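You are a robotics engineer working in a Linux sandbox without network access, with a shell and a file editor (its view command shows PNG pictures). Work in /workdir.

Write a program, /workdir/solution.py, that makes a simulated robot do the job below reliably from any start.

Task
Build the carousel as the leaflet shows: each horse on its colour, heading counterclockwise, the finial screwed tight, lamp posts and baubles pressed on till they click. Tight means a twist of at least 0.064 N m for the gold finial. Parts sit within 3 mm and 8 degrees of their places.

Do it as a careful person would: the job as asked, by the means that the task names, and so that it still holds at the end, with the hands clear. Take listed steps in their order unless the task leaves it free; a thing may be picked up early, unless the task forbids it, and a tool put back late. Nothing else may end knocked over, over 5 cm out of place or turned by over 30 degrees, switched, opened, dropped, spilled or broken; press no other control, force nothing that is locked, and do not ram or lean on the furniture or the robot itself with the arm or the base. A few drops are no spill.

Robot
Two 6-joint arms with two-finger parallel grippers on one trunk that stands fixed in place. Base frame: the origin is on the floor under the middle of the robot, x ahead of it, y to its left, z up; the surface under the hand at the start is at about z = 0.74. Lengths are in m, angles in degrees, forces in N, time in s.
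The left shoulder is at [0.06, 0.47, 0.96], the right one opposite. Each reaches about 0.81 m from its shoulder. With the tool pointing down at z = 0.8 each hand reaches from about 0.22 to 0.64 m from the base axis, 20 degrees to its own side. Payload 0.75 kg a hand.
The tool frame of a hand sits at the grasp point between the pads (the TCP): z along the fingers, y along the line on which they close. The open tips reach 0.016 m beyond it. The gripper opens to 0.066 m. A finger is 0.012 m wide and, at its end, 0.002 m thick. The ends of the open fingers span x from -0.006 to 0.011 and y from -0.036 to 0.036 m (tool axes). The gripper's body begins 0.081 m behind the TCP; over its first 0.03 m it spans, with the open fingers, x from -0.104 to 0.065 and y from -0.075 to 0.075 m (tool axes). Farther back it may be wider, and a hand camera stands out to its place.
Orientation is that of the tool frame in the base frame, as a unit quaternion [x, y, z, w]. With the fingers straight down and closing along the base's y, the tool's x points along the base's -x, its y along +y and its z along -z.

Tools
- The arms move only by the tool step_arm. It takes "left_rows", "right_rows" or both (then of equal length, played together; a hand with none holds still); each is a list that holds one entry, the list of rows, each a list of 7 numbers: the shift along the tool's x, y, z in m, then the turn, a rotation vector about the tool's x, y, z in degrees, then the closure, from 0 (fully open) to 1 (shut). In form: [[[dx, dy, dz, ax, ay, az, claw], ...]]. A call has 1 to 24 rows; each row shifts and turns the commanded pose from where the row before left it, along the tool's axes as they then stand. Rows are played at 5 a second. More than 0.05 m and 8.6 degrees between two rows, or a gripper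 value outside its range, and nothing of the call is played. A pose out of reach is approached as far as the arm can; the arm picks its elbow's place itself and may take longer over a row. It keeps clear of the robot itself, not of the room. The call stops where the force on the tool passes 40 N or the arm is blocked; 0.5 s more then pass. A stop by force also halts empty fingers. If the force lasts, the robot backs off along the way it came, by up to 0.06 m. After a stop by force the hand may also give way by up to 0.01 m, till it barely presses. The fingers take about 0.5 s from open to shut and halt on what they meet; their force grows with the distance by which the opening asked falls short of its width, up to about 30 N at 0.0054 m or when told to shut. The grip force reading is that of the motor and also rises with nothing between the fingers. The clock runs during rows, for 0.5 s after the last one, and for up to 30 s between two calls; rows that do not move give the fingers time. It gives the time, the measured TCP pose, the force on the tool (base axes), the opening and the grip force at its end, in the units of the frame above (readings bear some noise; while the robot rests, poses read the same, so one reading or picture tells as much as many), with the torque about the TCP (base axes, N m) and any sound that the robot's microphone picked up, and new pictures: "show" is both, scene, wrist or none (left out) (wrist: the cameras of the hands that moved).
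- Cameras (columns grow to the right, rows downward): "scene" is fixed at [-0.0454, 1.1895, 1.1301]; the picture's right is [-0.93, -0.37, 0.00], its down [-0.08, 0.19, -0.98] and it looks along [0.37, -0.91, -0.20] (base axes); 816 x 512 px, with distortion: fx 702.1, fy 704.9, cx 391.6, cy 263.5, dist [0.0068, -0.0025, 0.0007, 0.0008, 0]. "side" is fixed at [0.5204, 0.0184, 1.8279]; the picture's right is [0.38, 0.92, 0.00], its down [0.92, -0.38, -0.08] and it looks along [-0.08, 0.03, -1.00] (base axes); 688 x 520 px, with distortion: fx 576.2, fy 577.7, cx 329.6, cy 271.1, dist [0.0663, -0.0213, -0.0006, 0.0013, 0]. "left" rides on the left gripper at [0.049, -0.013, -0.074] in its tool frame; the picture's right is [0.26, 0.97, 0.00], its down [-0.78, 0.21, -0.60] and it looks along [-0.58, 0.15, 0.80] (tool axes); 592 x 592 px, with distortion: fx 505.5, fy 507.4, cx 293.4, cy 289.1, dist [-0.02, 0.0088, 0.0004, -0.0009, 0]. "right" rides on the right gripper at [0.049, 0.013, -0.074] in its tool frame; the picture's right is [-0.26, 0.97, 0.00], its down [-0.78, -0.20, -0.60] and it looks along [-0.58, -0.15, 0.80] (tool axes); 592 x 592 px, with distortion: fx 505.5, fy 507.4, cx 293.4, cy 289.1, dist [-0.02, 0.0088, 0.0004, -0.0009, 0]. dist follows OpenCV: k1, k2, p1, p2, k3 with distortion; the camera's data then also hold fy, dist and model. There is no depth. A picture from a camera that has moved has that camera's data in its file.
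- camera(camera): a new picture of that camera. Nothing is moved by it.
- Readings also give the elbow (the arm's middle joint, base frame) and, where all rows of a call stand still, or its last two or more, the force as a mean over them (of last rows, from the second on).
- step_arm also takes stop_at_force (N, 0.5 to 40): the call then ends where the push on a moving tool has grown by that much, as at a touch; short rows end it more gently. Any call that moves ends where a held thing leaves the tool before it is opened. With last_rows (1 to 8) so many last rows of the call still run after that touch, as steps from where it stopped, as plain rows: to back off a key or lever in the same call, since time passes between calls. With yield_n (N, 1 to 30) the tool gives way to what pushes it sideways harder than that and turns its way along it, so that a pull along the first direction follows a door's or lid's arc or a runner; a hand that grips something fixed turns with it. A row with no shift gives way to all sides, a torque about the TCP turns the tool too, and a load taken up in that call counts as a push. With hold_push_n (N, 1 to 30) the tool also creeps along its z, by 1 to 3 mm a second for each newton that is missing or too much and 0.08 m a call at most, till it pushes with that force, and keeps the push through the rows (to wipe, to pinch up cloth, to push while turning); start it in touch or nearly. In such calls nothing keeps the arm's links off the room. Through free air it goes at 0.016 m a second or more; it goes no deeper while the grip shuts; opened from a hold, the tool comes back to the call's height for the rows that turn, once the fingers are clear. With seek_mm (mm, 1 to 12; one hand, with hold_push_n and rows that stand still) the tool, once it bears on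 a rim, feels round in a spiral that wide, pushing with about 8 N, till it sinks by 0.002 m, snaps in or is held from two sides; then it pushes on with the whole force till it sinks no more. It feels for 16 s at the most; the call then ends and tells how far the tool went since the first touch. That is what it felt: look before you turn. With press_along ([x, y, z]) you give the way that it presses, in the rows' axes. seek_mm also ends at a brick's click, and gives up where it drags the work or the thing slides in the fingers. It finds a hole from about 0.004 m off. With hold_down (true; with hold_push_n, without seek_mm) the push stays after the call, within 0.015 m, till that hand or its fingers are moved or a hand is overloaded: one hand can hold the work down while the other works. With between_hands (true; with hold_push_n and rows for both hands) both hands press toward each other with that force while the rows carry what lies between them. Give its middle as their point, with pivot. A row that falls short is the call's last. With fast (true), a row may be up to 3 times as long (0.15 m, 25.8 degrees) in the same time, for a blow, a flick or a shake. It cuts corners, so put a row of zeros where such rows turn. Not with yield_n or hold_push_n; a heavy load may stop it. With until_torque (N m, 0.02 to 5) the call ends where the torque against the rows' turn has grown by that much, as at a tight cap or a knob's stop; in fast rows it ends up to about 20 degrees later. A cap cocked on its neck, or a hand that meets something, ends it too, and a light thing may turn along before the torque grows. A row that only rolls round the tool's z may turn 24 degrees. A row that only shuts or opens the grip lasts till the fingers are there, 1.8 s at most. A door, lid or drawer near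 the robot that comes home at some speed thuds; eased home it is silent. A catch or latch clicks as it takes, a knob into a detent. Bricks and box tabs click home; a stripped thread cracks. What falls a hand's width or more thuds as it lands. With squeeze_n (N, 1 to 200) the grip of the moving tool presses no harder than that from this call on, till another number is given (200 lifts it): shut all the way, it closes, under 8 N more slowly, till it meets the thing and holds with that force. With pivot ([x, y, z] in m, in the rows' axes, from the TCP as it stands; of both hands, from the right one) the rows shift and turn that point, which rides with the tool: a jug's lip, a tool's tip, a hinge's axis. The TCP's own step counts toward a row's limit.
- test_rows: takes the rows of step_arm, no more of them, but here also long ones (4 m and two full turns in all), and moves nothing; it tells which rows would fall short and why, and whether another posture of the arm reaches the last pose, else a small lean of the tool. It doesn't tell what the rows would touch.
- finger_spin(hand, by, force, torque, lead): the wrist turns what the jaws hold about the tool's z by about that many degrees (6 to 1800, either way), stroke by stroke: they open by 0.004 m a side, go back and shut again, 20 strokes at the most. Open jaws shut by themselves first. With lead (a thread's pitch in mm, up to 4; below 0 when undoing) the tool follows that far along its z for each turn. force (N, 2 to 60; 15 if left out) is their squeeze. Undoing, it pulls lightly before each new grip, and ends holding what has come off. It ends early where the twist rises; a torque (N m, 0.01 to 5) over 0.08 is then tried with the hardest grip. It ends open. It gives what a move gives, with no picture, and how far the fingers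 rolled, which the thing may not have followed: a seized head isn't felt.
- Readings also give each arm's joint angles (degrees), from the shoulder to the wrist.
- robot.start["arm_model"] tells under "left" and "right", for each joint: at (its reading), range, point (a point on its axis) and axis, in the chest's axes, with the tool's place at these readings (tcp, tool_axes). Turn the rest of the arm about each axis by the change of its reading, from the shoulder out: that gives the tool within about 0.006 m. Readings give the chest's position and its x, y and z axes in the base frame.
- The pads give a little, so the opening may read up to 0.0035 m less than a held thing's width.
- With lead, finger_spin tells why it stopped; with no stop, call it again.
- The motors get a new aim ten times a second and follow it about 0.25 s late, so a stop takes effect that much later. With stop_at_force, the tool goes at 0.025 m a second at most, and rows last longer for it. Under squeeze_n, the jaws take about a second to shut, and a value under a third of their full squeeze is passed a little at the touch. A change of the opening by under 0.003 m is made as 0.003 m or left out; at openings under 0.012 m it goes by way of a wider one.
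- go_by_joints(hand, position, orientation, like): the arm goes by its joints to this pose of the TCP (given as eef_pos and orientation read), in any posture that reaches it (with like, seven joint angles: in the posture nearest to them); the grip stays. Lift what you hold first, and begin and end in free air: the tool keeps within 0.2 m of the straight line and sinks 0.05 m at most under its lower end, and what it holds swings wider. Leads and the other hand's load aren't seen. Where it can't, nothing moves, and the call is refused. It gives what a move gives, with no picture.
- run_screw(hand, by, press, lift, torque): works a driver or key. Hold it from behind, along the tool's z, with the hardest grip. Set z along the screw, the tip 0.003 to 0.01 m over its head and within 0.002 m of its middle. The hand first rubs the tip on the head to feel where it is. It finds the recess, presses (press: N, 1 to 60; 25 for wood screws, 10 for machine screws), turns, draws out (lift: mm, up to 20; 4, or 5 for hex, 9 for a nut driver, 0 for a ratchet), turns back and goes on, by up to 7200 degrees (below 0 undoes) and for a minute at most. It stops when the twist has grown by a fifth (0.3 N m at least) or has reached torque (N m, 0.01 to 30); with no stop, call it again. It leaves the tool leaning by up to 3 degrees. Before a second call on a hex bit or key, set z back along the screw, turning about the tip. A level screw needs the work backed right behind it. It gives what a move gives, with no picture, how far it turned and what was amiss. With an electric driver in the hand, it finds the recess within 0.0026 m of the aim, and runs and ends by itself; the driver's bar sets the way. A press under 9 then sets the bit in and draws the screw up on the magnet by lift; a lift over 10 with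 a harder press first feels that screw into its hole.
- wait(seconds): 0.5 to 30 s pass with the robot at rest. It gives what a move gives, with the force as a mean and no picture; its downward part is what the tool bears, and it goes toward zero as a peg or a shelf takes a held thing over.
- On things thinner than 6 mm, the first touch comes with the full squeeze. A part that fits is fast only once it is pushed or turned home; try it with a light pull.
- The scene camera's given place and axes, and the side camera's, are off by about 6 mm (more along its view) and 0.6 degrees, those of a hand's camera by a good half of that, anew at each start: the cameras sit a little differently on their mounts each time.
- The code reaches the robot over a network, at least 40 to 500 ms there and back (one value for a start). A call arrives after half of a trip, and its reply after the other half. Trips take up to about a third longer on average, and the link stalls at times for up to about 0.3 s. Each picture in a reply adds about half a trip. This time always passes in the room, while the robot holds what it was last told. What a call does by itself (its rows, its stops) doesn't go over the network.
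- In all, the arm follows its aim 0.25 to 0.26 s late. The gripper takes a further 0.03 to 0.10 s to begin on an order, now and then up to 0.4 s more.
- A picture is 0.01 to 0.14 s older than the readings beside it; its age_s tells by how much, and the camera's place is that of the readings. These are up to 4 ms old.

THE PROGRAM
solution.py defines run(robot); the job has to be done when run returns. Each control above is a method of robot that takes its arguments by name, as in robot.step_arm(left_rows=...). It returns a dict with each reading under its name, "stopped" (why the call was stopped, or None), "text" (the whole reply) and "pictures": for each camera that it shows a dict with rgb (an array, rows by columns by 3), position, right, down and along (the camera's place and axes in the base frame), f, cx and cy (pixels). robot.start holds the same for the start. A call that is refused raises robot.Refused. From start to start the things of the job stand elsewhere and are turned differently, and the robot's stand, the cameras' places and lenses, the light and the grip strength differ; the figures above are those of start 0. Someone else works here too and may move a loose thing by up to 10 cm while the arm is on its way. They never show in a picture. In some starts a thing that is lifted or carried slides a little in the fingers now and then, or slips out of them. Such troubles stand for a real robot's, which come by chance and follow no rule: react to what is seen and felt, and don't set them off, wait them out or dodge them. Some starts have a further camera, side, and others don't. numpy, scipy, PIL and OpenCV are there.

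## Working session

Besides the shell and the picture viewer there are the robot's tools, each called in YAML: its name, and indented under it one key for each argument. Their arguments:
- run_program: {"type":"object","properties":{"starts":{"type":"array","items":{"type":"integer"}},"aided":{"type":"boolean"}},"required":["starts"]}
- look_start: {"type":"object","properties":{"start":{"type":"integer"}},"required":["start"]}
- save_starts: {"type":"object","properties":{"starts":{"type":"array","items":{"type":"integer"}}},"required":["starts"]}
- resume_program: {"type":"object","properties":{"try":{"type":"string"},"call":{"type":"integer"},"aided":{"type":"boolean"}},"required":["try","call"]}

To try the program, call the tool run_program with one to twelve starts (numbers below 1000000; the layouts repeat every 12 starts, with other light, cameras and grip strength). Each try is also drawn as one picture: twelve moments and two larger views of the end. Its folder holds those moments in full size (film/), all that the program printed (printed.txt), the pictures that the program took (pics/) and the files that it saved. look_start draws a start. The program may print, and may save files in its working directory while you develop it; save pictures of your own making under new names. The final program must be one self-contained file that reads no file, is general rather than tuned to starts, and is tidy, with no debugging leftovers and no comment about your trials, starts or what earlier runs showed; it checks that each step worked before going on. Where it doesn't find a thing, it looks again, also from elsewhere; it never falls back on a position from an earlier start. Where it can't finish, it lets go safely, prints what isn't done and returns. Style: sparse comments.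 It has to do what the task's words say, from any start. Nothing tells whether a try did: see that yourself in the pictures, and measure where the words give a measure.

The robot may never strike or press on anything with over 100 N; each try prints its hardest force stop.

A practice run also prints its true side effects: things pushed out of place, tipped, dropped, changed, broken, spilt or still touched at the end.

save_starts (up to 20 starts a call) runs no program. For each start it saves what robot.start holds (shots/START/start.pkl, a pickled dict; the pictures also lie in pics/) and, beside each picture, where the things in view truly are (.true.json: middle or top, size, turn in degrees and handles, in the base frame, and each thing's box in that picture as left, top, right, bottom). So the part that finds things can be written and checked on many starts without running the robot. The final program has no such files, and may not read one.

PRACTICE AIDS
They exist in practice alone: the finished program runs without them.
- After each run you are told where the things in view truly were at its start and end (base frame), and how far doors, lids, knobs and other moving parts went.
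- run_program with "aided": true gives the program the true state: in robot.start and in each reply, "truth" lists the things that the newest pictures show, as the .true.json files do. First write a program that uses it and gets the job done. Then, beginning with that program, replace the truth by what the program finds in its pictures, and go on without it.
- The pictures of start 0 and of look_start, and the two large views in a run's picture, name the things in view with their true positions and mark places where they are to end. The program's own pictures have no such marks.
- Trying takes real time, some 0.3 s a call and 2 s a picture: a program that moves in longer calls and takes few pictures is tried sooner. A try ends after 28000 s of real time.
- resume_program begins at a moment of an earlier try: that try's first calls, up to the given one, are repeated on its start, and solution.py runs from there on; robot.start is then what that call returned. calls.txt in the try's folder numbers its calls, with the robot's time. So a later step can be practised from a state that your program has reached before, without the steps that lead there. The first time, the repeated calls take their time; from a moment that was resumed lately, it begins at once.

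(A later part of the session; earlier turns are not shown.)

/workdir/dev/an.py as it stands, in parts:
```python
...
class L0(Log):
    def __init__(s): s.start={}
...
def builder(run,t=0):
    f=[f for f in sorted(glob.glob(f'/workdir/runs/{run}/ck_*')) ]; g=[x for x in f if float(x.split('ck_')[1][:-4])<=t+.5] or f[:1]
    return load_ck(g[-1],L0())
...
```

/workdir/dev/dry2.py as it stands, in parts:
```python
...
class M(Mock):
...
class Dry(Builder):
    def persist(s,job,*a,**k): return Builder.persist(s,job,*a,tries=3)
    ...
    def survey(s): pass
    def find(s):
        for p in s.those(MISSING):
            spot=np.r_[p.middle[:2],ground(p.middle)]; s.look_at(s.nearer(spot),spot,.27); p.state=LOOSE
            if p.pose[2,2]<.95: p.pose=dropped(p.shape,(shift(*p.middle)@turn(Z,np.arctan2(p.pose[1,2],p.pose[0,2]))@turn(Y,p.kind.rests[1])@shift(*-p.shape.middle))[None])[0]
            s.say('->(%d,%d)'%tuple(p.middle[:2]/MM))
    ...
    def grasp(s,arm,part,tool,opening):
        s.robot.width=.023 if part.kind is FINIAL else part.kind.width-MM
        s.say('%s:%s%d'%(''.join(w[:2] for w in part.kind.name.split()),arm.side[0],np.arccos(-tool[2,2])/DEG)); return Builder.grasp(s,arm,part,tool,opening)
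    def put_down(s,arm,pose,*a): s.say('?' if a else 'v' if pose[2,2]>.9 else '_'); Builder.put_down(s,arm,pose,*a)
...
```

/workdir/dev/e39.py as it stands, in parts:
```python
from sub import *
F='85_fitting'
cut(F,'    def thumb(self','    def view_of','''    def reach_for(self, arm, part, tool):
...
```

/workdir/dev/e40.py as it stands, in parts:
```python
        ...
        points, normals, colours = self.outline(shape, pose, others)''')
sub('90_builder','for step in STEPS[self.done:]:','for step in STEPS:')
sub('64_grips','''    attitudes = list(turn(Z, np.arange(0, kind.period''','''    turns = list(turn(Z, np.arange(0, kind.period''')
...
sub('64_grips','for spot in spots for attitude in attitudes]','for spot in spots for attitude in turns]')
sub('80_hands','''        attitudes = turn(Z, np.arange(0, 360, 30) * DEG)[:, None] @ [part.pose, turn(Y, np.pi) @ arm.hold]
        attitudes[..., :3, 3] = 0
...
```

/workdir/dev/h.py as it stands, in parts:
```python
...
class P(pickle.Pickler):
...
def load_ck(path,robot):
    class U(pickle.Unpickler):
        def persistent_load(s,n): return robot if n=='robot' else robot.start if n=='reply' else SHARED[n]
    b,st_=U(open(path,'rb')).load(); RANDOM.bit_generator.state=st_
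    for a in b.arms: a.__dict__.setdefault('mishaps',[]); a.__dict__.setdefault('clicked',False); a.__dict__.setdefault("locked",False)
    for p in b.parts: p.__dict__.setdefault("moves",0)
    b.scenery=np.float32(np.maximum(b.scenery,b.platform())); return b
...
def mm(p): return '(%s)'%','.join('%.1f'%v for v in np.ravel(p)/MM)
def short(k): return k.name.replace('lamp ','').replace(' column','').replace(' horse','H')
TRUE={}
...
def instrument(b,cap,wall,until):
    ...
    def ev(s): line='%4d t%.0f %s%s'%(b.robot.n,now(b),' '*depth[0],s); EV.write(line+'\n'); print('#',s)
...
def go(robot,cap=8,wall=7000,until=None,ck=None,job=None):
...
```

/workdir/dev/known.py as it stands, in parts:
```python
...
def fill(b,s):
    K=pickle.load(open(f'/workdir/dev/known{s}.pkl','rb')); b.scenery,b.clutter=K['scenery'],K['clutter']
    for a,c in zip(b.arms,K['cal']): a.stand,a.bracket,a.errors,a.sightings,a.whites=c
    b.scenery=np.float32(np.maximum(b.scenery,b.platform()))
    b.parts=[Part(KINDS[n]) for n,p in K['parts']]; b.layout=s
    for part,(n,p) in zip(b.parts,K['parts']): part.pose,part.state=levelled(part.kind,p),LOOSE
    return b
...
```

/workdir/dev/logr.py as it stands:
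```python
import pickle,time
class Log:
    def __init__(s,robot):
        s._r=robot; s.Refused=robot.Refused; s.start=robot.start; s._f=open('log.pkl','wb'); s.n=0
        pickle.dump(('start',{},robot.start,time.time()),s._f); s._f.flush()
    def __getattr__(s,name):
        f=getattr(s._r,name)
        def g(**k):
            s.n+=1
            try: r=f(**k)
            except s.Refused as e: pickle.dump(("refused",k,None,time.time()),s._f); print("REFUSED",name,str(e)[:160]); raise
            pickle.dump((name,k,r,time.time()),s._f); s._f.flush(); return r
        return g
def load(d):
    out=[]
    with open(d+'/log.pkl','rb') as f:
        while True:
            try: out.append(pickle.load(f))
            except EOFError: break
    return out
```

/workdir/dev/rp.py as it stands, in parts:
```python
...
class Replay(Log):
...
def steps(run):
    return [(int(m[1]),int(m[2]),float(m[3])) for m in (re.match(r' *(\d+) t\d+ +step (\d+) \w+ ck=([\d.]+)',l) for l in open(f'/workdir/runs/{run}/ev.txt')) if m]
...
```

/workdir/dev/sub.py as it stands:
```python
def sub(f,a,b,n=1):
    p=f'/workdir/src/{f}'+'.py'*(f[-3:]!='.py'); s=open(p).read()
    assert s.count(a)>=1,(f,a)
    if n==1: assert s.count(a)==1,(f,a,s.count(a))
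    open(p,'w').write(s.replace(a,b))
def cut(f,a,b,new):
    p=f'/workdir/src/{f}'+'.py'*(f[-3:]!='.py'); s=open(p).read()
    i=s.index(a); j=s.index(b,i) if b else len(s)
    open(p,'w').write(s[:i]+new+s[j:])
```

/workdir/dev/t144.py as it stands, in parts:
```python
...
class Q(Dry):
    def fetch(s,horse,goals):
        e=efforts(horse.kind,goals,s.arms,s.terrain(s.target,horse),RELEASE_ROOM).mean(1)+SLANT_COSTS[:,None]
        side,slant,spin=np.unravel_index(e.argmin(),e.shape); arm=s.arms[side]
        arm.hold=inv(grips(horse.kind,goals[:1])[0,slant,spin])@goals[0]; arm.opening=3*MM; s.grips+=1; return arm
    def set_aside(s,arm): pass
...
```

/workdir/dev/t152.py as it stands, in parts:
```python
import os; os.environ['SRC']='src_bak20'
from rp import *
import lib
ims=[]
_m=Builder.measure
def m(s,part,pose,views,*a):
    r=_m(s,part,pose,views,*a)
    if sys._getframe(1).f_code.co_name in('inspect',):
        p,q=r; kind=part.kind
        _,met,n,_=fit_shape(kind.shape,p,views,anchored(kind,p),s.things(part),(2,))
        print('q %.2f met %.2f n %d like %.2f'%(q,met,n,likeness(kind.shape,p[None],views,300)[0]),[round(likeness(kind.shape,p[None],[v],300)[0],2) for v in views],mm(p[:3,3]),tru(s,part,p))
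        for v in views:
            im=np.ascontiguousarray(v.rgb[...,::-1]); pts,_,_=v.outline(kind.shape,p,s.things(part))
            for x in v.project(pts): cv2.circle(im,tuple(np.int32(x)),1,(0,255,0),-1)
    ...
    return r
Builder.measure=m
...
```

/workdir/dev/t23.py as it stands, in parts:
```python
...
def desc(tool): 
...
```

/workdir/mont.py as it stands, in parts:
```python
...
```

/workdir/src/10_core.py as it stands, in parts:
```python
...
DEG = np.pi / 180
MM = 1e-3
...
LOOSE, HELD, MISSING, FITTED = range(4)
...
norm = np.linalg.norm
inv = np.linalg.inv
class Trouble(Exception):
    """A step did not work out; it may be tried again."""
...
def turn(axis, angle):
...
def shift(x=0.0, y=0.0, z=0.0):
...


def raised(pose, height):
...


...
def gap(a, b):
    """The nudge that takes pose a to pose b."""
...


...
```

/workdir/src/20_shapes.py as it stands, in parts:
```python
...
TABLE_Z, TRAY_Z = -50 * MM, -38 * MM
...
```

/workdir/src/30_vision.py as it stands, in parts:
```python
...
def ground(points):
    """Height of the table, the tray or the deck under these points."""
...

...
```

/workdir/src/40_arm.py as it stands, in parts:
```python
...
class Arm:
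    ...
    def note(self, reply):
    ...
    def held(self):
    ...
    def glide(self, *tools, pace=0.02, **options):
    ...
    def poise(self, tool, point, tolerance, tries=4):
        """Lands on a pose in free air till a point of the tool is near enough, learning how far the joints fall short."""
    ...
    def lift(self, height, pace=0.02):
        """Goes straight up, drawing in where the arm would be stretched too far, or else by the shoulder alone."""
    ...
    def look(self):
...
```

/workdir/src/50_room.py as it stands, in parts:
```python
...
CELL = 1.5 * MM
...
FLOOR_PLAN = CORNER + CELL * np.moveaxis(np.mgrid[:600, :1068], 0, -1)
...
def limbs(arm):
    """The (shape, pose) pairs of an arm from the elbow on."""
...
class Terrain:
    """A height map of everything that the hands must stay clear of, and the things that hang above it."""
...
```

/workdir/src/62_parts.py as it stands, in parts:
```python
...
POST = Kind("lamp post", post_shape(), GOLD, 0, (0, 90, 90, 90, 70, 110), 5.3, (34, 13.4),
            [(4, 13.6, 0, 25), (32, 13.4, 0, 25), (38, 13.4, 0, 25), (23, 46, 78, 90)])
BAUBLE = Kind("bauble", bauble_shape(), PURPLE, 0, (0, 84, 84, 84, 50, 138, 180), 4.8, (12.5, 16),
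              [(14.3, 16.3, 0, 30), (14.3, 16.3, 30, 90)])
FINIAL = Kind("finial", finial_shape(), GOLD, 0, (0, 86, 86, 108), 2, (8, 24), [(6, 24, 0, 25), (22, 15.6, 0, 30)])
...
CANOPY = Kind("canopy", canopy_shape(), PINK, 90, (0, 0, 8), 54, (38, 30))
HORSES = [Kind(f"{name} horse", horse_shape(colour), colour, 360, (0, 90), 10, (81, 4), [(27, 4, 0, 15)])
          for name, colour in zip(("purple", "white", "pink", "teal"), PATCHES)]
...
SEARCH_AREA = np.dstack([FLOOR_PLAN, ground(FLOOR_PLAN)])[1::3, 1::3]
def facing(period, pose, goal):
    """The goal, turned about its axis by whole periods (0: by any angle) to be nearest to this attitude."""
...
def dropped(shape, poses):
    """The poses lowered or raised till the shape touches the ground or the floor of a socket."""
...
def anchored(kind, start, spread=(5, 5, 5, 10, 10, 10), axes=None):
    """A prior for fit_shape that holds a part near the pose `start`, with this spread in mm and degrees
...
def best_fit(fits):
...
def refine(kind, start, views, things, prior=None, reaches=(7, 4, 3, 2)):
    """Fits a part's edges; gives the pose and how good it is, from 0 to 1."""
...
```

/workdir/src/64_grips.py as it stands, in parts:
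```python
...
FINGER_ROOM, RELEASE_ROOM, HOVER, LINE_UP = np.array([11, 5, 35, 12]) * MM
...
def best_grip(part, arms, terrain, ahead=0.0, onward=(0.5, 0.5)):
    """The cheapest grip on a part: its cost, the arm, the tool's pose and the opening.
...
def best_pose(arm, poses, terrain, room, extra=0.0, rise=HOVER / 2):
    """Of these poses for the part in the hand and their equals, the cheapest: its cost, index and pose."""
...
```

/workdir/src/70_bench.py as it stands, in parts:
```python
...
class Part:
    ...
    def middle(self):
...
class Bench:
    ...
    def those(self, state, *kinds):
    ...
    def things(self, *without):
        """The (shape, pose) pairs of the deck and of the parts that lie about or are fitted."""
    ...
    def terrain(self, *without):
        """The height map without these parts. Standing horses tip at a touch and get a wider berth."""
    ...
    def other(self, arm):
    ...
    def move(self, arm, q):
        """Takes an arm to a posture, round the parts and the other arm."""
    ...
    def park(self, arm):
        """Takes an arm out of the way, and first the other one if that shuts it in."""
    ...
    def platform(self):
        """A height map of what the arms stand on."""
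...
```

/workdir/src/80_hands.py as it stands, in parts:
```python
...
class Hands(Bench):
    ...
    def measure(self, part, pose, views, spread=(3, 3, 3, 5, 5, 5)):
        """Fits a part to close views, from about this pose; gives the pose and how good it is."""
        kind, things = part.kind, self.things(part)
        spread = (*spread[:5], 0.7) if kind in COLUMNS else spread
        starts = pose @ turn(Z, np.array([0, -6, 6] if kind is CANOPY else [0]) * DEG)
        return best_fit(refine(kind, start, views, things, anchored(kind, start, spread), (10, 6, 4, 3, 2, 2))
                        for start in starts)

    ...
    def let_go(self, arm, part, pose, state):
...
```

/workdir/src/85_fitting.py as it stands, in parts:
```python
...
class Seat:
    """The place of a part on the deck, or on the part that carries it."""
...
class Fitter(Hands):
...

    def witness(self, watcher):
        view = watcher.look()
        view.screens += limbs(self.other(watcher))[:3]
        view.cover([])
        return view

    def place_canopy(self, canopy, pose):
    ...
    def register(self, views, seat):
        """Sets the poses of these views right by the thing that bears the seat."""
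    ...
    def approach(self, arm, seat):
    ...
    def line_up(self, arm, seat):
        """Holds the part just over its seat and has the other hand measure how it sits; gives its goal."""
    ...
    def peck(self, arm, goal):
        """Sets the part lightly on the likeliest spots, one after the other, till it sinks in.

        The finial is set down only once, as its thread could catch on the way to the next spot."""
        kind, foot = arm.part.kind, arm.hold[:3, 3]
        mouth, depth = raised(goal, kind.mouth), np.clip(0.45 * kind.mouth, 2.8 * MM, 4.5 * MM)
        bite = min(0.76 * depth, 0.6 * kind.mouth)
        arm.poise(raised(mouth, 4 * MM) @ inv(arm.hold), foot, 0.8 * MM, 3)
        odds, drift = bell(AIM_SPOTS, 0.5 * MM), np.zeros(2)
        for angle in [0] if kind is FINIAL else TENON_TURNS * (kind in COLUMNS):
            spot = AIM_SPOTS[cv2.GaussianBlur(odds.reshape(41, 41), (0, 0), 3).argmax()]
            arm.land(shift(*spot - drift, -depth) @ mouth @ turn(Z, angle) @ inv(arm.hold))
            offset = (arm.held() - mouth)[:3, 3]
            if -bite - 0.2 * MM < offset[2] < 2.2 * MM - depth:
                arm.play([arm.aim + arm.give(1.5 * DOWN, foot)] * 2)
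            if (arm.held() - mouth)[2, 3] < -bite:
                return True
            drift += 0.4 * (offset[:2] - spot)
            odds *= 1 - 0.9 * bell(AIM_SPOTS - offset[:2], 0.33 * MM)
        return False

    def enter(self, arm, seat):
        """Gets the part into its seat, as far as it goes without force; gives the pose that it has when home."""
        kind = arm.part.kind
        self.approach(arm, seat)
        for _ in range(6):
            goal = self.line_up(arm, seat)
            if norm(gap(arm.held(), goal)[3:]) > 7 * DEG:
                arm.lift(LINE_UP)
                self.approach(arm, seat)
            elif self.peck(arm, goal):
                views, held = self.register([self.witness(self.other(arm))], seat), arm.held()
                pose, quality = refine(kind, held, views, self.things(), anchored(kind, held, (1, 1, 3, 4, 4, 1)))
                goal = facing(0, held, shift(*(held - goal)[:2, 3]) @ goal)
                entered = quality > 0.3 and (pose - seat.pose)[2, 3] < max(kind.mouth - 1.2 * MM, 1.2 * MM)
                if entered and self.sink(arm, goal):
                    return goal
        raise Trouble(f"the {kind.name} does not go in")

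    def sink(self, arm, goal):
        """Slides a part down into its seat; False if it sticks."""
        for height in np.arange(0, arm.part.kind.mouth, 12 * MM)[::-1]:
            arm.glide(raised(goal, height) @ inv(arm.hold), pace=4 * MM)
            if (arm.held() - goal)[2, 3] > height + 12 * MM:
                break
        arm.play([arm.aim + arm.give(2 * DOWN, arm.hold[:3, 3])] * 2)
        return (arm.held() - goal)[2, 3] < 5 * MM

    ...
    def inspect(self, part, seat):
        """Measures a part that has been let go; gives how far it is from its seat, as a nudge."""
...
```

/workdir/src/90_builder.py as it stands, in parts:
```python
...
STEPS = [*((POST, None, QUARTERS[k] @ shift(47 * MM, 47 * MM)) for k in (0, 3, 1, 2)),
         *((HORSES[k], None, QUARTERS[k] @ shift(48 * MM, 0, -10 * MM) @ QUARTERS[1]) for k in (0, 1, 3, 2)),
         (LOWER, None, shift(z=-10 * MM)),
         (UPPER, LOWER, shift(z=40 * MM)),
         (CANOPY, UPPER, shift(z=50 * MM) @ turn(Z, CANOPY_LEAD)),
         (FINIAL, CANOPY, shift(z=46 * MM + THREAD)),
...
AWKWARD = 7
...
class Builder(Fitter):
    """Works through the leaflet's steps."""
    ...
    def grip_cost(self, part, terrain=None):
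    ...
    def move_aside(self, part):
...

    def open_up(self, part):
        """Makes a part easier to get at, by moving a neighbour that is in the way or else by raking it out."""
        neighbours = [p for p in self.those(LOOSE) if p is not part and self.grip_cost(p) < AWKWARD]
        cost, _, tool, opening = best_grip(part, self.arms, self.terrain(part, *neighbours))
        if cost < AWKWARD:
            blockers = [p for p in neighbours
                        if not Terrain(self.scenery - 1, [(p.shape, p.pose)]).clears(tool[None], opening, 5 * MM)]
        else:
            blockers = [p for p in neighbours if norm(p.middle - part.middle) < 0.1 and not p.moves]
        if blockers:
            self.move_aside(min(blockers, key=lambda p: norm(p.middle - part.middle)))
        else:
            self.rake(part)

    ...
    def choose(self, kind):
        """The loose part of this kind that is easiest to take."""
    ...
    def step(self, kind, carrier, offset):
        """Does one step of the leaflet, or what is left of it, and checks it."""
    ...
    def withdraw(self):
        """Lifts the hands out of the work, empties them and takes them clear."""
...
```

View /workdir/v/m.png

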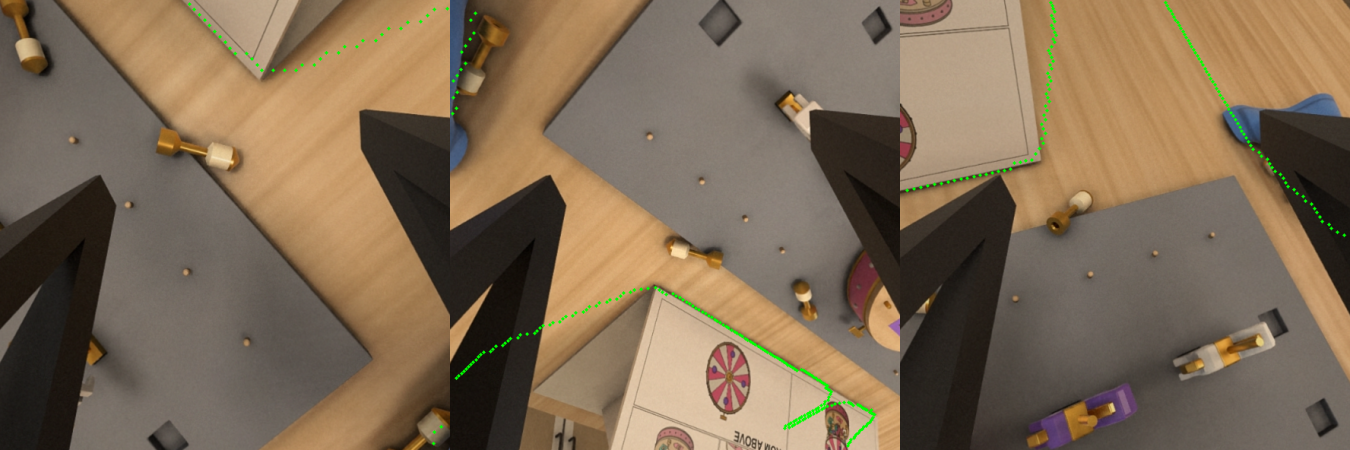

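```bash
cd /workdir/dev && python3 - <<'E'
from sub import *
sub('85_fitting','''    def witness(self, watcher):
        view = watcher.look()
        view.screens += limbs(self.other(watcher))[:3]
''','''    def witness(self, watcher):
        """A view of the work, with a fresh reading of the other arm, which settles a little after each move."""
        view, worker = watcher.look(), self.other(watcher)
        worker.note(watcher.reply)
        view.screens += limbs(worker)[:3]
''')
sub('85_fitting','''        The finial is set down only once, as its thread could catch on the way to the next spot."""''',
'''        The finial keeps well off its rod and is set down only once, as its thread could catch before the hand rises."""''')
sub('85_fitting','arm.poise(raised(mouth, 4 * MM) @ inv(arm.hold), foot, 0.8 * MM, 3)','arm.poise(raised(mouth, (10 if kind is FINIAL else 4) * MM) @ inv(arm.hold), foot, 0.8 * MM, 3)')
cut('85_fitting','    def enter(self','    def sink(self','''    def is_in(self, arm, seat):
        """Whether the other hand sees the part below the rim of its seat."""
        kind, views = arm.part.kind, self.register([self.witness(self.other(arm))], seat)
        pose, quality = refine(kind, arm.held(), views, self.things(), anchored(kind, arm.held(), (1, 1, 3, 4, 4, 1)))
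        return quality > 0.3 and (pose - seat.pose)[2, 3] < max(kind.mouth - 1.2 * MM, 1.2 * MM)

    def has_caught(self, arm, goal, canopy):
        """Whether the finial's thread has caught, so that the canopy comes along when it is lifted a little."""
        for height in np.arange(6, 17, 2) * MM:
            arm.glide(raised(goal, height) @ inv(arm.hold), pace=4 * MM)
            views, rise = [self.witness(self.other(arm))], (arm.held() - goal)[2, 3]
            if rise > 4.5 * MM:
                break
        pose, _ = best_fit(self.measure(canopy, raised(canopy.pose, z), views, (1, 1, 2, 1, 1, 5)) for z in (0, rise))
        return (pose - canopy.pose)[2, 3] > 2 * MM

    def enter(self, arm, seat):
        """Gets the part into its seat, as far as it goes without force; gives the pose that it has when home."""
        kind = arm.part.kind
        self.approach(arm, seat)
        for _ in range(6):
            goal = self.line_up(arm, seat)
            if norm(gap(arm.held(), goal)[3:]) > 7 * DEG:
                arm.lift(LINE_UP)
                self.approach(arm, seat)
            elif self.peck(arm, goal) and self.is_in(arm, seat) or kind is FINIAL and self.has_caught(arm, goal, seat.carrier):
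                goal = facing(0, arm.held(), shift(*(arm.held() - goal)[:2, 3]) @ goal)
                if self.sink(arm, goal):
                    return goal
        raise Trouble(f"the {kind.name} does not go in")

''')
sub('80_hands','''        starts = pose @ turn(Z, np.array([0, -6, 6] if kind is CANOPY else [0]) * DEG)
''','''        starts = pose @ turn(Z if kind is CANOPY else Y, np.array([0, -6, 6] if kind in (CANOPY, *HORSES) else [0]) * DEG)
''')
sub('90_builder','''    def open_up(self, part):
        """Makes a part easier to get at, by moving a neighbour that is in the way or else by raking it out."""
''','''    def trim_mound(self, part):
        """Lets the fingers come right up to a thing that a part has rolled against; False if that is of no use."""
        if (norm(SEARCH_AREA[self.clutter, :2] - part.middle[:2], axis=1) < part.kind.width / 2 + 12 * MM).any():
            about = (norm(FLOOR_PLAN - part.middle[:2], axis=2) < 0.07) & (ground(FLOOR_PLAN) == TABLE_Z)
            for drop in (0.015, 0.025, 0.035, 0.045):
                scenery = np.float32(np.maximum(self.scenery - drop * about, self.platform()))
                if self.grip_cost(part, Terrain(scenery, self.things(part))) < AWKWARD:
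                    self.scenery = scenery
                    return True
        return False

    def open_up(self, part):
        """Makes a part easier to get at, by moving a neighbour that is in the way or else by raking it out."""
        if self.trim_mound(part):
            return
''')
E
sed -i "s/^import os; os.environ\['SRC'\]='src_bak20'/import os/" t152.py; python3 t152.py
cat > t158.py <<'E'
from an import *
Trouble.__init__=lambda s,*a:Exception.__init__(s,*a)
def one(b,p):
    s0=b.scenery; c0=b.grip_cost(p); r=c0>AWKWARD and b.trim_mound(p); c,a,tool,op=best_grip(p,b.arms,b.terrain(p))
    print(p.kind.name,mm(p.middle),'%.1f'%c0,r,'drop %.0f'%((s0-b.scenery).max()/MM),'%.1f'%c,desc(tool)+' op%.0f'%(op/MM) if np.isfinite(c) else '',flush=True); b.scenery=s0
for t in (535.9,609.5):
    b=builder('043_start208',t); one(b,b.those(LOOSE,POST)[0])
rng=np.random.default_rng(0)
for run in ('043_start208','043_start205','043_start206'):
    b=builder(run,0); D=cv2.GaussianBlur(cv2.distanceTransform(np.uint8(b.scenery<=ground(FLOOR_PLAN)+.009)|np.uint8(np.abs(FLOOR_PLAN[...,1])<.335),cv2.DIST_L2,5)*CELL,(0,0),3); G=np.dstack(np.gradient(D))
    for k in range(8):
        kind=[POST,POST,BAUBLE,FINIAL][k%4]; p=b.those(LOOSE,kind)[0]
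        ok=(np.abs(D-kind.width/2+2*MM)<MM)&(np.abs(FLOOR_PLAN[...,0]-.07)<.1)&(np.abs(FLOOR_PLAN[...,1]*(-1 if kind is POST else 1)-.42)<.07)
        ij=tuple(np.argwhere(ok)[rng.integers(ok.sum())]); o=p.pose
        p.pose=dropped(p.shape,(shift(*FLOOR_PLAN[ij])@turn(Z,np.arctan2(*G[ij][::-1])+np.pi/2)@turn(Y,kind.rests[1])@shift(*-p.shape.middle))[None])[0]
        one(b,p); p.pose=o
E
time python3 t158.py
```

```text
043_start206 7 diverged at 675
lamp post (113.4,-379.6,-42.0) inf True drop 15 2.2 az -50 lean 25 roll -21 camunder op24
lamp post (135.7,-377.2,-41.8) inf True drop 15 4.5 az -59 lean 20 roll -6 camover op57
lamp post (133.5,-377.0,-43.2) inf True drop 15 5.1 az -69 lean 29 roll 4 camunder op57
lamp post (87.0,-392.0,-43.2) inf True drop 15 3.3 az -69 lean 35 roll 0 camunder op57
bauble (57.0,421.0,-41.9) 2.7 False drop 0 2.7 az 70 lean 15 roll 0 camunder op37
finial (28.5,440.5,-36.9) inf True drop 15 1.6 az 80 lean 25 roll 15 camover op26
lamp post (19.5,-426.5,-43.2) 2.8 False drop 0 2.8 az -40 lean 15 roll 0 camunder op57
lamp post (1.5,-488.0,-43.2) inf True drop 15 2.0 az 20 lean 10 roll 3 camunder op57
bauble (3.0,482.5,-41.9) inf True drop 15 1.8 az 49 lean 40 roll 0 camover op37
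finial (-9.0,485.5,-36.9) inf True drop 15 2.0 az 59 lean 25 roll 23 camover op26
lamp post (19.5,-465.5,-43.2) inf True drop 25 3.7 az -19 lean 15 roll -2 camunder op57
lamp post (129.0,-381.5,-43.2) inf True drop 15 3.2 az -59 lean 20 roll 0 camover op57
bauble (82.5,410.5,-41.9) inf True drop 15 2.5 az 70 lean 25 roll -4 camunder op37
finial (156.0,404.5,-36.9) inf True drop 15 4.6 az 40 lean 40 roll -18 camover op31
lamp post (61.5,-404.0,-43.2) inf True drop 15 2.3 az -69 lean 35 roll 0 camunder op57
lamp post (82.5,-398.0,-43.2) inf True drop 15 2.2 az -80 lean 25 roll 0 camunder op57
bauble (160.5,409.0,-41.9) inf True drop 35 4.6 az 40 lean 45 roll 0 camunder op37
finial (117.0,401.5,-36.9) inf True drop 15 2.7 az 40 lean 35 roll -21 camover op26
lamp post (90.0,-392.0,-43.2) inf True drop 25 3.1 az -69 lean 20 roll 18 camover op23
lamp post (66.0,-393.5,-43.2) 3.3 False drop 0 3.3 az -69 lean 15 roll 0 camunder op57
bauble (66.0,418.0,-41.9) inf True drop 15 1.7 az 70 lean 25 roll 0 camunder op37
finial (159.0,410.5,-36.9) inf True drop 15 3.9 az 49 lean 40 roll 18 camunder op31
lamp post (16.5,-434.0,-43.2) 2.3 False drop 0 2.3 az -19 lean 10 roll 1 camunder op57
lamp post (130.5,-378.5,-43.2) inf True drop 25 4.0 az -19 lean 45 roll -7 camunder op28
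bauble (88.5,412.0,-41.9) 3.7 False drop 0 3.7 az 70 lean 40 roll -6 camunder op37
finial (-7.5,488.5,-36.9) inf True drop 15 2.0 az 80 lean 20 roll 17 camover op26Traceback (most recent call last):
  File "/workdir/dev/t152.py", line 24, in <module>
    show([cv2.resize(i,(400,400),interpolation=cv2.INTER_AREA) for i in ims])
    ~~~~^^^^^^^^^^^^^^^^^^^^^^^^^^^^^^^^^^^^^^^^^^^^^^^^^^^^^^^^^^^^^^^^^^^^^
  File "/workdir/dev/an.py", line 39, in show
    while len(ims)%cols: ims.append(ims[0]*0)
          ~~~~~~~~^~~~~
ZeroDivisionError: integer modulo by zero

real	0m14.517s
user	0m14.363s
sys	0m0.332s
```

```bash
cd /workdir/dev && cat > t159.py <<'E'
import os; os.environ['SRC']='src_bak20'
from rp import *
import lib
_m=Builder.measure
def m(s,part,pose,views,*a):
    r=_m(s,part,pose,views,*a)
    if sys._getframe(1).f_code.co_name in('inspect',) and part.kind in HORSES:
        F=[_m(s,part,pose@turn(Y,k*DEG),views,*a) for k in (0,-6,6)]; p,q=best_fit(F)
        print(s.run_[-3:],short(part.kind),np.round([f[1] for f in F],2),tru(s,part,p),flush=True)
    return r
Builder.measure=m
for run in sys.argv[1:]:
    seen=set()
    for n,i,t in steps(run):
        if i in(4,5,6,7) and i not in seen:
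            seen.add(i); r=Replay(run,n); b=load_ck('/workdir/runs/%s/ck_%06.1f.pkl'%(run,t),r); b.run_=run
            try: b.step(*STEPS[i])
            except End as e: print(run,i,e)
            except Trouble as e: print(e)
E
(python3 t159.py 043_start206 043_start205 043_start204 > /tmp/a.txt &  python3 t159.py 043_start207 043_start209 043_start210 > /tmp/b.txt; wait); cat /tmp/a.txt /tmp/b.txt; cd ..; grep -h TROUBLE runs/043_start2{04,07,09,10,11,12,13,14}/ev.txt runs/039*/ev.txt runs/038*/ev.txt | sed -E 's/.*TROUBLE //; s/ @.*//; s/(purple|white|pink|teal) //; s/(left|right) //' | sort | uniq -c | sort -rn
```

```text
206 purpleH [0.66 0.66 0.66]  [true-(-0.3,-1.0,-0.0) tilt0 yaw90 vs tilt0 yaw90]
206 whiteH [0.65 0.65 0.65]  [true-(0.2,0.2,-0.2) tilt0 yaw-180 vs tilt0 yaw-179]
206 tealH [0.61 0.61 0.61]  [true-(-0.5,0.1,-0.1) tilt0 yaw0 vs tilt0 yaw0]
206 pinkH [0.3  0.22 0.61]  [true-(0.2,0.9,0.0) tilt6 yaw-90 vs tilt5 yaw-89]
the pink horse is not in its place
the right elbow went past straight
205 whiteH [0.59 0.52 0.42]  [true-(0.1,0.3,-0.2) tilt0 yaw180 vs tilt0 yaw179]
the teal horse is not where it was
205 pinkH [0.65 0.65 0.35]  [true-(-0.2,0.6,-0.1) tilt0 yaw-90 vs tilt0 yaw-89]
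204 purpleH [0.74 0.73 0.46]  [true-(-0.4,-0.8,-0.1) tilt0 yaw90 vs tilt0 yaw89]
204 whiteH [0.67 0.66 0.66]  [true-(0.7,-0.5,-0.3) tilt0 yaw180 vs tilt0 yaw179]
204 tealH [0.63 0.63 0.63]  [true-(-0.1,0.3,-0.2) tilt0 yaw0 vs tilt0 yaw0]
204 pinkH [0.6  0.61 0.59]  [true-(0.1,0.7,-0.2) tilt0 yaw-90 vs tilt0 yaw-90]
the purple horse is not where it was
207 whiteH [0.55 0.52 0.52]  [true-(0.9,0.3,-0.2) tilt0 yaw-180 vs tilt0 yaw-179]
207 tealH [0.66 0.66 0.66]  [true-(-0.2,-0.0,-0.3) tilt0 yaw-2 vs tilt0 yaw-2]
207 pinkH [0.65 0.65 0.65]  [true-(0.2,1.1,-0.2) tilt0 yaw-90 vs tilt0 yaw-90]
209 purpleH [0.63 0.62 0.62]  [true-(0.7,-0.7,-0.0) tilt0 yaw90 vs tilt0 yaw90]
209 whiteH [0.58 0.58 0.4 ]  [true-(0.6,0.4,-0.2) tilt0 yaw180 vs tilt0 yaw179]
209 tealH [0.64 0.64 0.64]  [true-(-0.8,0.2,-0.1) tilt0 yaw0 vs tilt0 yaw0]
209 pinkH [0.63 0.63 0.63]  [true-(0.2,0.4,-0.1) tilt0 yaw-90 vs tilt0 yaw-90]
210 purpleH [0.71 0.71 0.71]  [true-(-0.2,-0.8,-0.1) tilt0 yaw90 vs tilt0 yaw90]
210 whiteH [0.65 0.65 0.65]  [true-(-0.5,-0.2,-0.1) tilt0 yaw-179 vs tilt0 yaw-179]
210 tealH [0.74 0.74 0.73]  [true-(-1.0,0.1,0.0) tilt0 yaw1 vs tilt0 yaw0]
210 pinkH [0.6 0.6 0.6]  [true-(-0.5,0.3,-0.1) tilt0 yaw-90 vs tilt0 yaw-89]
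     19 the hand falls short
     18 the lamp post is not where it was
     14 the horse is not where it was
     12 the canopy is not to be seen in its place
     10 the arm finds no free way
      8 the bauble is not where it was
      5 the lower column is not where it was
      5 the horse does not sit well
      4 the upper column is not where it was
      4 the lamp post slipped out of the hand
      4 the bauble does not click
      3 the camera cannot be brought there
      2 the upper column slipped out of the hand
      2 the lower column slipped out of the hand
      2 the horse slipped out of the hand
      2 the horse leans
      2 the elbow went past straight
      2 the canopy slipped out of the hand
      1 the lower column does not sit well in the hand
      1 the horse is not in its place
      1 the finial does not sit well in the hand
      1 the canopy is not where it was
      1 the bauble slipped out of the hand
      1 the bauble cannot be brought to its place in this grip
      1 the arm was stopped
```

```bash
cd /workdir; grep -E "TROUBLE.*(not to be seen|falls short|free way|brought there|past straight|was stopped|not in its place)" runs/043_start2{04,05,07,09,10,11,12,13,14}/ev.txt runs/039*/ev.txt runs/038*/ev.txt | grep -v "start205.*canopy" | sed -E 's/runs\///; s/_start/ /; s/\/ev.txt: */ /; s/ +TROUBLE//' | cut -c1-150
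```

```text
043 205 452 t878 the right elbow went past straight @ move travel cross swing_far swing take_stock
043 205 801 t1510 the left arm was stopped @ set_aside put_down poise land play take_stock
043 207 208 t466 the right hand falls short @ persist make_way open_up rake push confirm
043 207 831 t1687 the left arm finds no free way @ view_of watch move_to_best move travel cross
043 207 852 t1743 the right hand falls short @ persist step set_in fetch grasp confirm
043 209 761 t1260 the left hand falls short @ persist step set_in fetch grasp confirm
043 210 169 t316 the left hand falls short @ build persist make_way move_aside grasp confirm
043 211 320 t654 the right arm finds no free way @ view_of watch move_to_best move travel cross
043 211 320 t654 the right arm finds no free way @ view_of watch move_to_best move travel cross
043 214 718 t1221 the left arm finds no free way @ view_of watch move_to_best move travel cross
039 168 93 t200 the left hand falls short @ persist make_way open_up rake push confirm
039 169 202 t363 the left hand falls short @ build persist make_way move_aside grasp confirm
039 169 633 t1042 the right hand falls short @ persist step set_in fetch grasp confirm
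039 172 653 t1284 the left hand falls short @ persist step set_in fetch grasp confirm
039 175 365 t690 the right arm finds no free way @ view_of watch move_to_best move travel cross
039 176 283 t515 the left hand falls short @ build persist make_way move_aside grasp confirm
039 176 1387 t2144 the left hand falls short @ build persist step pinch astride confirm
039 178 210 t386 the right hand falls short @ persist make_way open_up rake push confirm
039 178 472 t813 the right elbow went past straight @ travel cross swing_far swing_far swing take_stock
039 179 266 t588 the left arm finds no free way @ persist step set_in move travel cross
039 179 599 t1278 the left arm finds no free way @ view_of watch move_to_best move travel cross
039 179 612 t1308 the left arm finds no free way @ view_of watch move_to_best move travel cross
039 179 612 t1308 the left camera cannot be brought there @ persist step inspect view_of watch move_to_best
038 156 588 t1075 the right arm finds no free way @ view_of watch move_to_best move travel cross
038 156 647 t1186 the left hand falls short @ build persist recover set_aside put_down confirm
038 159 346 t714 the right hand falls short @ persist make_way open_up rake push confirm
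038 159 354 t729 the right hand falls short @ build persist recover set_aside put_down confirm
038 160 614 t1078 the left hand falls short @ persist step set_in fetch grasp confirm
038 160 1253 t2116 the right arm was stopped @ persist thumb press play take_stock
038 160 1260 t2126 the canopy is not to be seen in its place @ persist true_up view_of watch register
038 160 1267 t2136 the canopy is not to be seen in its place @ persist true_up view_of watch register
038 160 1274 t2145 the canopy is not to be seen in its place @ persist true_up view_of watch register
038 160 1282 t2157 the canopy is not to be seen in its place @ persist true_up view_of watch register
038 160 1289 t2168 the canopy is not to be seen in its place @ persist true_up view_of watch register
038 160 1296 t2177 the canopy is not to be seen in its place @ persist true_up view_of watch register
038 160 1303 t2188 the canopy is not to be seen in its place @ persist true_up view_of watch register
038 160 1310 t2198 the canopy is not to be seen in its place @ persist true_up view_of watch register
038 160 1317 t2208 the canopy is not to be seen in its place @ persist true_up view_of watch register
038 160 1325 t2220 the canopy is not to be seen in its place @ persist true_up view_of watch register
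038 160 1332 t2229 the canopy is not to be seen in its place @ persist true_up view_of watch register
038 160 1339 t2238 the canopy is not to be seen in its place @ persist true_up view_of watch register
038 161 377 t695 the right hand falls short @ persist step set_in fetch grasp confirm
038 161 771 t1381 the left hand falls short @ persist step set_in fetch grasp confirm
038 162 381 t799 the right elbow went past straight @ move travel cross swing_far swing take_stock
038 165 716 t1264 the left hand falls short @ step set_in fetch grasp poise confirm
038 166 352 t582 the right hand falls short @ persist make_way open_up rake push confirm
038 166 1371 t2206 the left camera cannot be brought there @ persist view_of watch move_to_best
038 166 1372 t2207 the left camera cannot be brought there @ persist view_of watch move_to_best
038 167 259 t457 the left arm finds no free way @ persist step set_in move travel cross
038 167 674 t1109 the teal horse is not in its place @ build persist step inspect
```

```bash
cd /workdir/dev && cat stub_x43.py && cat /tmp/dryh.py && cat x.py | head -50 && cat dry2.py | head -60
```

```text
import sys,os
sys.path.insert(0,'/workdir/dev')
from h import *
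_init=Raking.__init__
def init(s,*a):
    _init(s,*a)
    if int(os.getcwd().split('start')[-1])%2: s.lean=turn(Y,-RAKE_LEAN)
Raking.__init__=init
def run(robot):
    go(robot,cap=24,wall=8000)
import sys,os
sys.path.insert(0,'/workdir/dev'); os.chdir('/workdir/dev')
from dry2 import *
import h
r=M(7); r.start=pickle.load(open('/workdir/dev/known7.pkl','rb'))['start']; b=fill(Dry(r),7); b.O=None
os.makedirs('/tmp/dh',exist_ok=True); os.chdir('/tmp/dh')
h.save_ck=lambda *a:0.0; h.now=lambda b:0.0; h.hook=lambda b:None
h.instrument(b,5,500,2)
try: b.build()
except h.Stop as e: print('stop',e)
from known import *
from logr import Log
Y0={0:.1,2:.1,7:.1,1:-.1,3:-.1,10:-.1,11:-.1}
def which(robot):
    keys=json.load(open('/workdir/dev/keys.json'))
    return int(min(keys,key=lambda k:norm(np.array(keys[k])-robot.start['left_eef_pos'])))
def setup(robot,cls):
    sys.stdout=open('out.txt','w',buffering=1)
    s=which(robot); b=fill(cls(Log(robot)),s); b.O=np.array([.525,Y0.get(s,0),.79]); hook(b); return b
def callers(skip=('play','rest','glide','swing','swing_far','travel','move','<lambda>','<genexpr>','<listcomp>','note','n2','r2')):
    f=sys._getframe(1); out=[]
    while f and len(out)<2:
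        if f.f_code.co_name not in skip: out.append(f.f_code.co_name)
        f=f.f_back
    return '/'.join(out[::-1])
def hook(b):
    import lib
    note,ref=Arm.note,lib.refine
    def n2(arm,reply):
        note(arm,reply); st(b,arm,callers())
    Arm.note=n2
    def r2(kind,start,views,things,*a,**k):
        pose,q=ref(kind,start,views,things,*a,**k); who=callers()
        if 'search' not in who:
            g=gap(start,pose); print('    refine',who,kind.name,'q%.2f'%q,np.round(pose[:3,3]/MM,1),'tilt',np.round(pose[:2,2]/DEG,1),'change',np.round(g[:3]/MM,1),np.round(g[3:]/DEG,1),[round(getattr(v,'met',0),2) for v in views])
            cv2.imwrite('o%04d.jpg'%b.robot.n,np.hstack([overlay(v,[(kind.shape,pose)],size=360,pad=30) for v in views[:3]]))
        return pose,q
    lib.refine=r2
def truth(b,arm,name,near):
    T=[t for t in arm.reply.get('truth') or [] if t['name']==name]
    if not T: return None
    t=min(T,key=lambda t:norm(np.array(t['centre'])-b.O-near)); return (np.array(t['centre'])-b.O)/MM,t['tilt'],t['yaw']
def st(b,arm,tag):
    r=arm.reply; s='%3d t%.0f %s %s op%.1f g%.0f F%s'%(b.robot.n,r['time_s'],tag,arm.side[0],arm.opening/MM,r[arm.side+'_grip_force'],np.round(arm.wrench[:3],0))
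    if arm.part:
        p=arm.tool()@arm.hold; s+=' part %s tilt %s'%(np.round(p[:3,3]/MM,1),np.round(p[:2,2]/DEG,1))
    else: s+=' tool %s'%np.round(arm.tool()[:3,3]/MM,1)
    if r['stopped']: s+=' STOP '+str(r['stopped'])
    extra=[k for k in r if r[k] is not None and not k.startswith(('left','right','chest')) and k not in('time_s','stopped','text','pictures','truth')]
    if extra: s+=' '+str({k:r[k] for k in extra})
    print(s)
def desc(tool): 
    z=tool[:3,2]; return 'az %d lean %d roll %d cam%s'%(np.arctan2(z[1],z[0])/DEG,np.arccos(-z[2])/DEG,np.arcsin(tool[2,1])/DEG,'over' if tool[2,0]>0 else 'under')
def checkpoint(b,tag):
    S=dict(layout=b.layout,O=b.O,parts=[(p.pose,p.fitted) for p in b.parts],arms=[(a.aim,a.bias,a.claw,a.hold,a.part and b.parts.index(a.part),a.run) for a in b.arms],n=b.robot.n)
    pickle.dump(S,open(f'/workdir/dev/ck_{b.layout}_{tag}.pkl','wb')); print('CHECKPOINT',tag,b.robot.n)
def restore(robot,cls,s,tag):
    sys.stdout=open('out.txt','w',buffering=1)
    S=pickle.load(open(f'/workdir/dev/ck_{s}_{tag}.pkl','rb')); b=offline(s,cls); b.robot=Log(robot); b.O=S['O']; b.robot.n=S['n']
    for p,c in zip(b.parts,S['parts']): p.pose,p.fitted=c
"""dry run of the planning on a kinematic mock, no vision"""
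from x import *
from mock import Mock
import traceback
class M(Mock):
    def step_arm(s,show=None,**k):
        r=Mock.step_arm(s,None,**k); s.t=getattr(s,'t',0)+.8
        for h in ('left','right'):
            if h+'_rows' in k: s.t+=.2*len(k[h+'_rows'][0])
            if s.o[h]<1e-4: r[h+'_opening']=s.width
        return r
    def go_by_joints(s,**k):
        s.t=getattr(s,'t',0)+2.2; r=Mock.go_by_joints(s,**k)
        for h in ('left','right'):
            if s.o[h]<1e-4: r[h+'_opening']=s.width
        return r
class V:
    def __init__(s): s.screens=[]
    def cover(s,*a): pass
Arm.look=lambda arm:(arm.rest(),V())[1]
class Dry(Builder):
    def persist(s,job,*a,**k): return Builder.persist(s,job,*a,tries=3)
    n=0; log=''
    def say(s,t): s.log+=t+' '
    def sight(s,p,v,*a): pass
    single_out=sight
    def feel_hold(s,a): pass
    def witness(s,w): return w.look()
    def register(s,v,seat): return v
    def measure(s,p,pose,v,spread=None):
        if p.kind is FINIAL and spread==(1.5,1.5,2,2,2,2): return raised(pose,-3*MM),.8
        return pose,.8
    def wind(s,arm,f,h,t): s.say('stroke%d'%((len(t)-1)*7.5))
    def square_up(s,c,pose,*a): return pose
    def survey(s): pass
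    def find(s):
        for p in s.those(MISSING):
            spot=np.r_[p.middle[:2],ground(p.middle)]; s.look_at(s.nearer(spot),spot,.27); p.state=LOOSE
            if p.pose[2,2]<.95: p.pose=dropped(p.shape,(shift(*p.middle)@turn(Z,np.arctan2(p.pose[1,2],p.pose[0,2]))@turn(Y,p.kind.rests[1])@shift(*-p.shape.middle))[None])[0]
            s.say('->(%d,%d)'%tuple(p.middle[:2]/MM))
    def press(s,arm,*a): arm.clicked=not arm.part; s.say("P%d"%(np.arccos(-arm.tool()[2,2])/DEG)) if not arm.part else 0
    def grasp(s,arm,part,tool,opening):
        s.robot.width=.023 if part.kind is FINIAL else part.kind.width-MM
        s.say('%s:%s%d'%(''.join(w[:2] for w in part.kind.name.split()),arm.side[0],np.arccos(-tool[2,2])/DEG)); return Builder.grasp(s,arm,part,tool,opening)
    def put_down(s,arm,pose,*a): s.say('?' if a else 'v' if pose[2,2]>.9 else '_'); Builder.put_down(s,arm,pose,*a)
    def rake(s,p): s.say('RAKE(%d,%d)'%tuple(p.middle[:2]/MM)); Builder.rake(s,p)
    def sink(s,arm,goal): s.say('=%d'%(np.arccos(-arm.tool()[2,2])/DEG)); return Builder.sink(s,arm,goal)
import lib
_init=Trouble.__init__
def ti(s,*a):
    _init(s,*a); print('   at',' '.join(f.name for f in traceback.extract_stack()[4:-1]))
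Trouble.__init__=ti
lib.refine=lambda kind,start,*a,**k:(start,.8)
if __name__=='__main__':
  for s in map(int,sys.argv[1:]):
    r=M(s); r.start=pickle.load(open(f'/workdir/dev/known{s}.pkl','rb'))['start']; b=fill(Dry(r),s); t0=time.process_time()
    try: b.build(); b.withdraw()
    except Trouble as e: print('FAIL',e); pickle.dump([(p.pose,p.state) for p in b.parts],open(f'fail{s}.pkl','wb'))
    except Exception: traceback.print_exc()
    print(s,'done',b.done,'cpu %.0f sim %.0f calls %d'%(time.process_time()-t0,r.t,r.n),b.log,flush=True)
```

```bash
cd /workdir/dev && cat > stub_x44.py <<'E'
import sys,os
sys.path.insert(0,'/workdir/dev')
from h import *
import lib
def state(b):
    T={t['name'][:6]:t for t in TRUE.get('last',[])}
    return ' '.join('%s%s t%d y%d'%(n,mm(np.array(T[n]['centre'])-b.O).replace('.0',''),T[n]['tilt'],T[n]['yaw']) for n in ('gold f','stripe','lower ') if n in T)
def cloth(b,rng):
    kind=[POST,POST,BAUBLE][rng.integers(3)]; p=min(b.those(LOOSE,kind),key=b.grip_cost)
    _,arm,tool,op=best_grip(p,b.arms,b.terrain(p))
    if not b.grasp(arm,p,tool,op): raise Trouble('again')
    D=cv2.GaussianBlur(cv2.distanceTransform(np.uint8(b.scenery<=ground(FLOOR_PLAN)+.009)|np.uint8(np.abs(FLOOR_PLAN[...,1])<.335),cv2.DIST_L2,5)*CELL,(0,0),3); G=np.dstack(np.gradient(D))
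    ok=(np.abs(D-kind.width/2+1.5*MM)<MM)&(np.abs(FLOOR_PLAN[...,0]-.08)<.06)&(np.abs(np.abs(FLOOR_PLAN[...,1])-.42)<.07)
    P=[shift(*FLOOR_PLAN[ij])@turn(Z,np.arctan2(*G[ij][::-1])+s*np.pi/2)@turn(Y,kind.rests[1])@shift(*-p.shape.middle) for ij in map(tuple,rng.permutation(np.argwhere(ok))[:8]) for s in (-1,1)]
    s0=b.scenery; b.scenery=np.float32(np.maximum(s0-.025*(np.abs(FLOOR_PLAN[...,1])>.345),b.platform()))
    try:
        c,_,place=best_pose(arm,dropped(p.shape,np.array(P)),b.terrain(),RELEASE_ROOM)
        if not np.isfinite(c): lib.ev('X no place'); b.scenery=s0; return b.set_aside(arm)
        b.put_down(arm,place,MISSING); b.park(arm)
    finally: b.scenery=s0
    b.find(); return p
def retrieve(b,p):
    for _ in range(4):
        c=b.grip_cost(p); lib.ev('X cost %.1f'%c)
        if c>AWKWARD:
            if not b.trim_mound(p): return lib.ev('X trim useless')
        else:
            n=p.moves; b.move_aside(p)
            if p.moves>n: return lib.ev('X retrieved')
def finial(b,rng):
    kind,carrier,offset=STEPS[11]; seat=Seat(offset,b.those(FITTED,CANOPY)[0]); part=b.choose(FINIAL)
    arm=b.fetch(part,seat.pose[None]); b.approach(arm,seat)
    for k in range(6):
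        goal=b.line_up(arm,seat); off=shift(*rng.normal(0,1.3*MM,2)*(k%3==2))
        a=b.peck(arm,off@goal); c=b.is_in(arm,seat); lib.ev('X peck %d in %d %s'%(a,c,state(b)))
        t=[0,4,0,12,0,2][k]
        if t: goal=goal@turn(Z,-t*DEG); arm.glide(raised(goal,-MM)@inv(arm.hold))
        h=b.has_caught(arm,goal,seat.carrier); lib.ev('X turn %d CAUGHT %d rise %.1f %s'%(t,h,(arm.held()-goal)[2,3]/MM,state(b)))
        if h:
            s=b.sink(arm,goal); b.witness(b.other(arm)); lib.ev('X sunk %d %s'%(s,state(b)))
            if k>2: break
            goal=goal@turn(Z,(t+15)*DEG); arm.glide(goal@inv(arm.hold))
            h=b.has_caught(arm,goal,seat.carrier); lib.ev('X undone CAUGHT %d rise %.1f %s'%(h,(arm.held()-goal)[2,3]/MM,state(b)))
            if h: b.sink(arm,goal); break
    else: goal=b.enter(arm,seat)
    b.let_go(arm,part,facing(0,goal,seat.pose),FITTED); b.inspect(part,seat); lib.ev('X end '+state(b))
def job(b):
    rng=np.random.default_rng(int('0'+''.join(c for c in os.getcwd()[-3:] if c.isdigit()))); b.survey()
    with suppress(Trouble):
        p=b.persist(cloth,b,rng,tries=2)
        if p and p.state==LOOSE: b.persist(retrieve,b,p,tries=4)
    b.withdraw()
    for step in STEPS[8:11]: b.persist(b.step,*step,tries=4)
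    b.persist(finial,b,rng,tries=2)
def run(robot):
    go(robot,cap=14,wall=3000,job=job)
E
cat > /tmp/dry44.py <<'E'
import sys,os
sys.path.insert(0,'/workdir/dev'); os.chdir('/workdir/dev')
from dry2 import *
import h, stub_x44
r=M(7); r.start=pickle.load(open('/workdir/dev/known7.pkl','rb'))['start']; b=fill(Dry(r),7); b.O=None
os.makedirs('/tmp/dh',exist_ok=True); os.chdir('/tmp/dh')
h.save_ck=lambda *a:0.0; h.now=lambda b:0.0; h.hook=lambda b:None
h.instrument(b,5,500,None)
stub_x44.job(b)
E
python3 /tmp/dry44.py 2>&1 | grep -v "sight\|line_up\|feel" | cut -c1-140 | tail -40
```

```text
# grasp bauble (72.6,262.5,-30.0) l az -37 lean 7 roll 0 camover op27
# put_down (70.7,421.0,-43.0) tilt84 (2,)
# find bauble
# X cost inf
Traceback (most recent call last):
  File "/tmp/dry44.py", line 9, in <module>
    stub_x44.job(b)
    ~~~~~~~~~~~~^^^
  File "/workdir/dev/stub_x44.py", line 51, in job
    if p and p.state==LOOSE: b.persist(retrieve,b,p,tries=4)
                             ~~~~~~~~~^^^^^^^^^^^^^^^^^^^^^^
  File "/workdir/dev/dry2.py", line 22, in persist
    def persist(s,job,*a,**k): return Builder.persist(s,job,*a,tries=3)
                                      ~~~~~~~~~~~~~~~^^^^^^^^^^^^^^^^^^
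  File "/workdir/src/90_builder.py", line 201, in persist
    return job(*arguments)
  File "/workdir/dev/stub_x44.py", line 26, in retrieve
    if not b.trim_mound(p): return lib.ev('X trim useless')
           ~~~~~~~~~~~~^^^
  File "/workdir/src/90_builder.py", line 86, in trim_mound
    if (norm(SEARCH_AREA[self.clutter, :2] - part.middle[:2], axis=1) < part.kind.width / 2 + 12 * MM).any():
             ~~~~~~~~~~~~~~~~~~~~~~~~~~~~~~^~~~~~~~~~~~~~~~~
ValueError: operands could not be broadcast together with shapes (200,356,2,3) (2,) 
```

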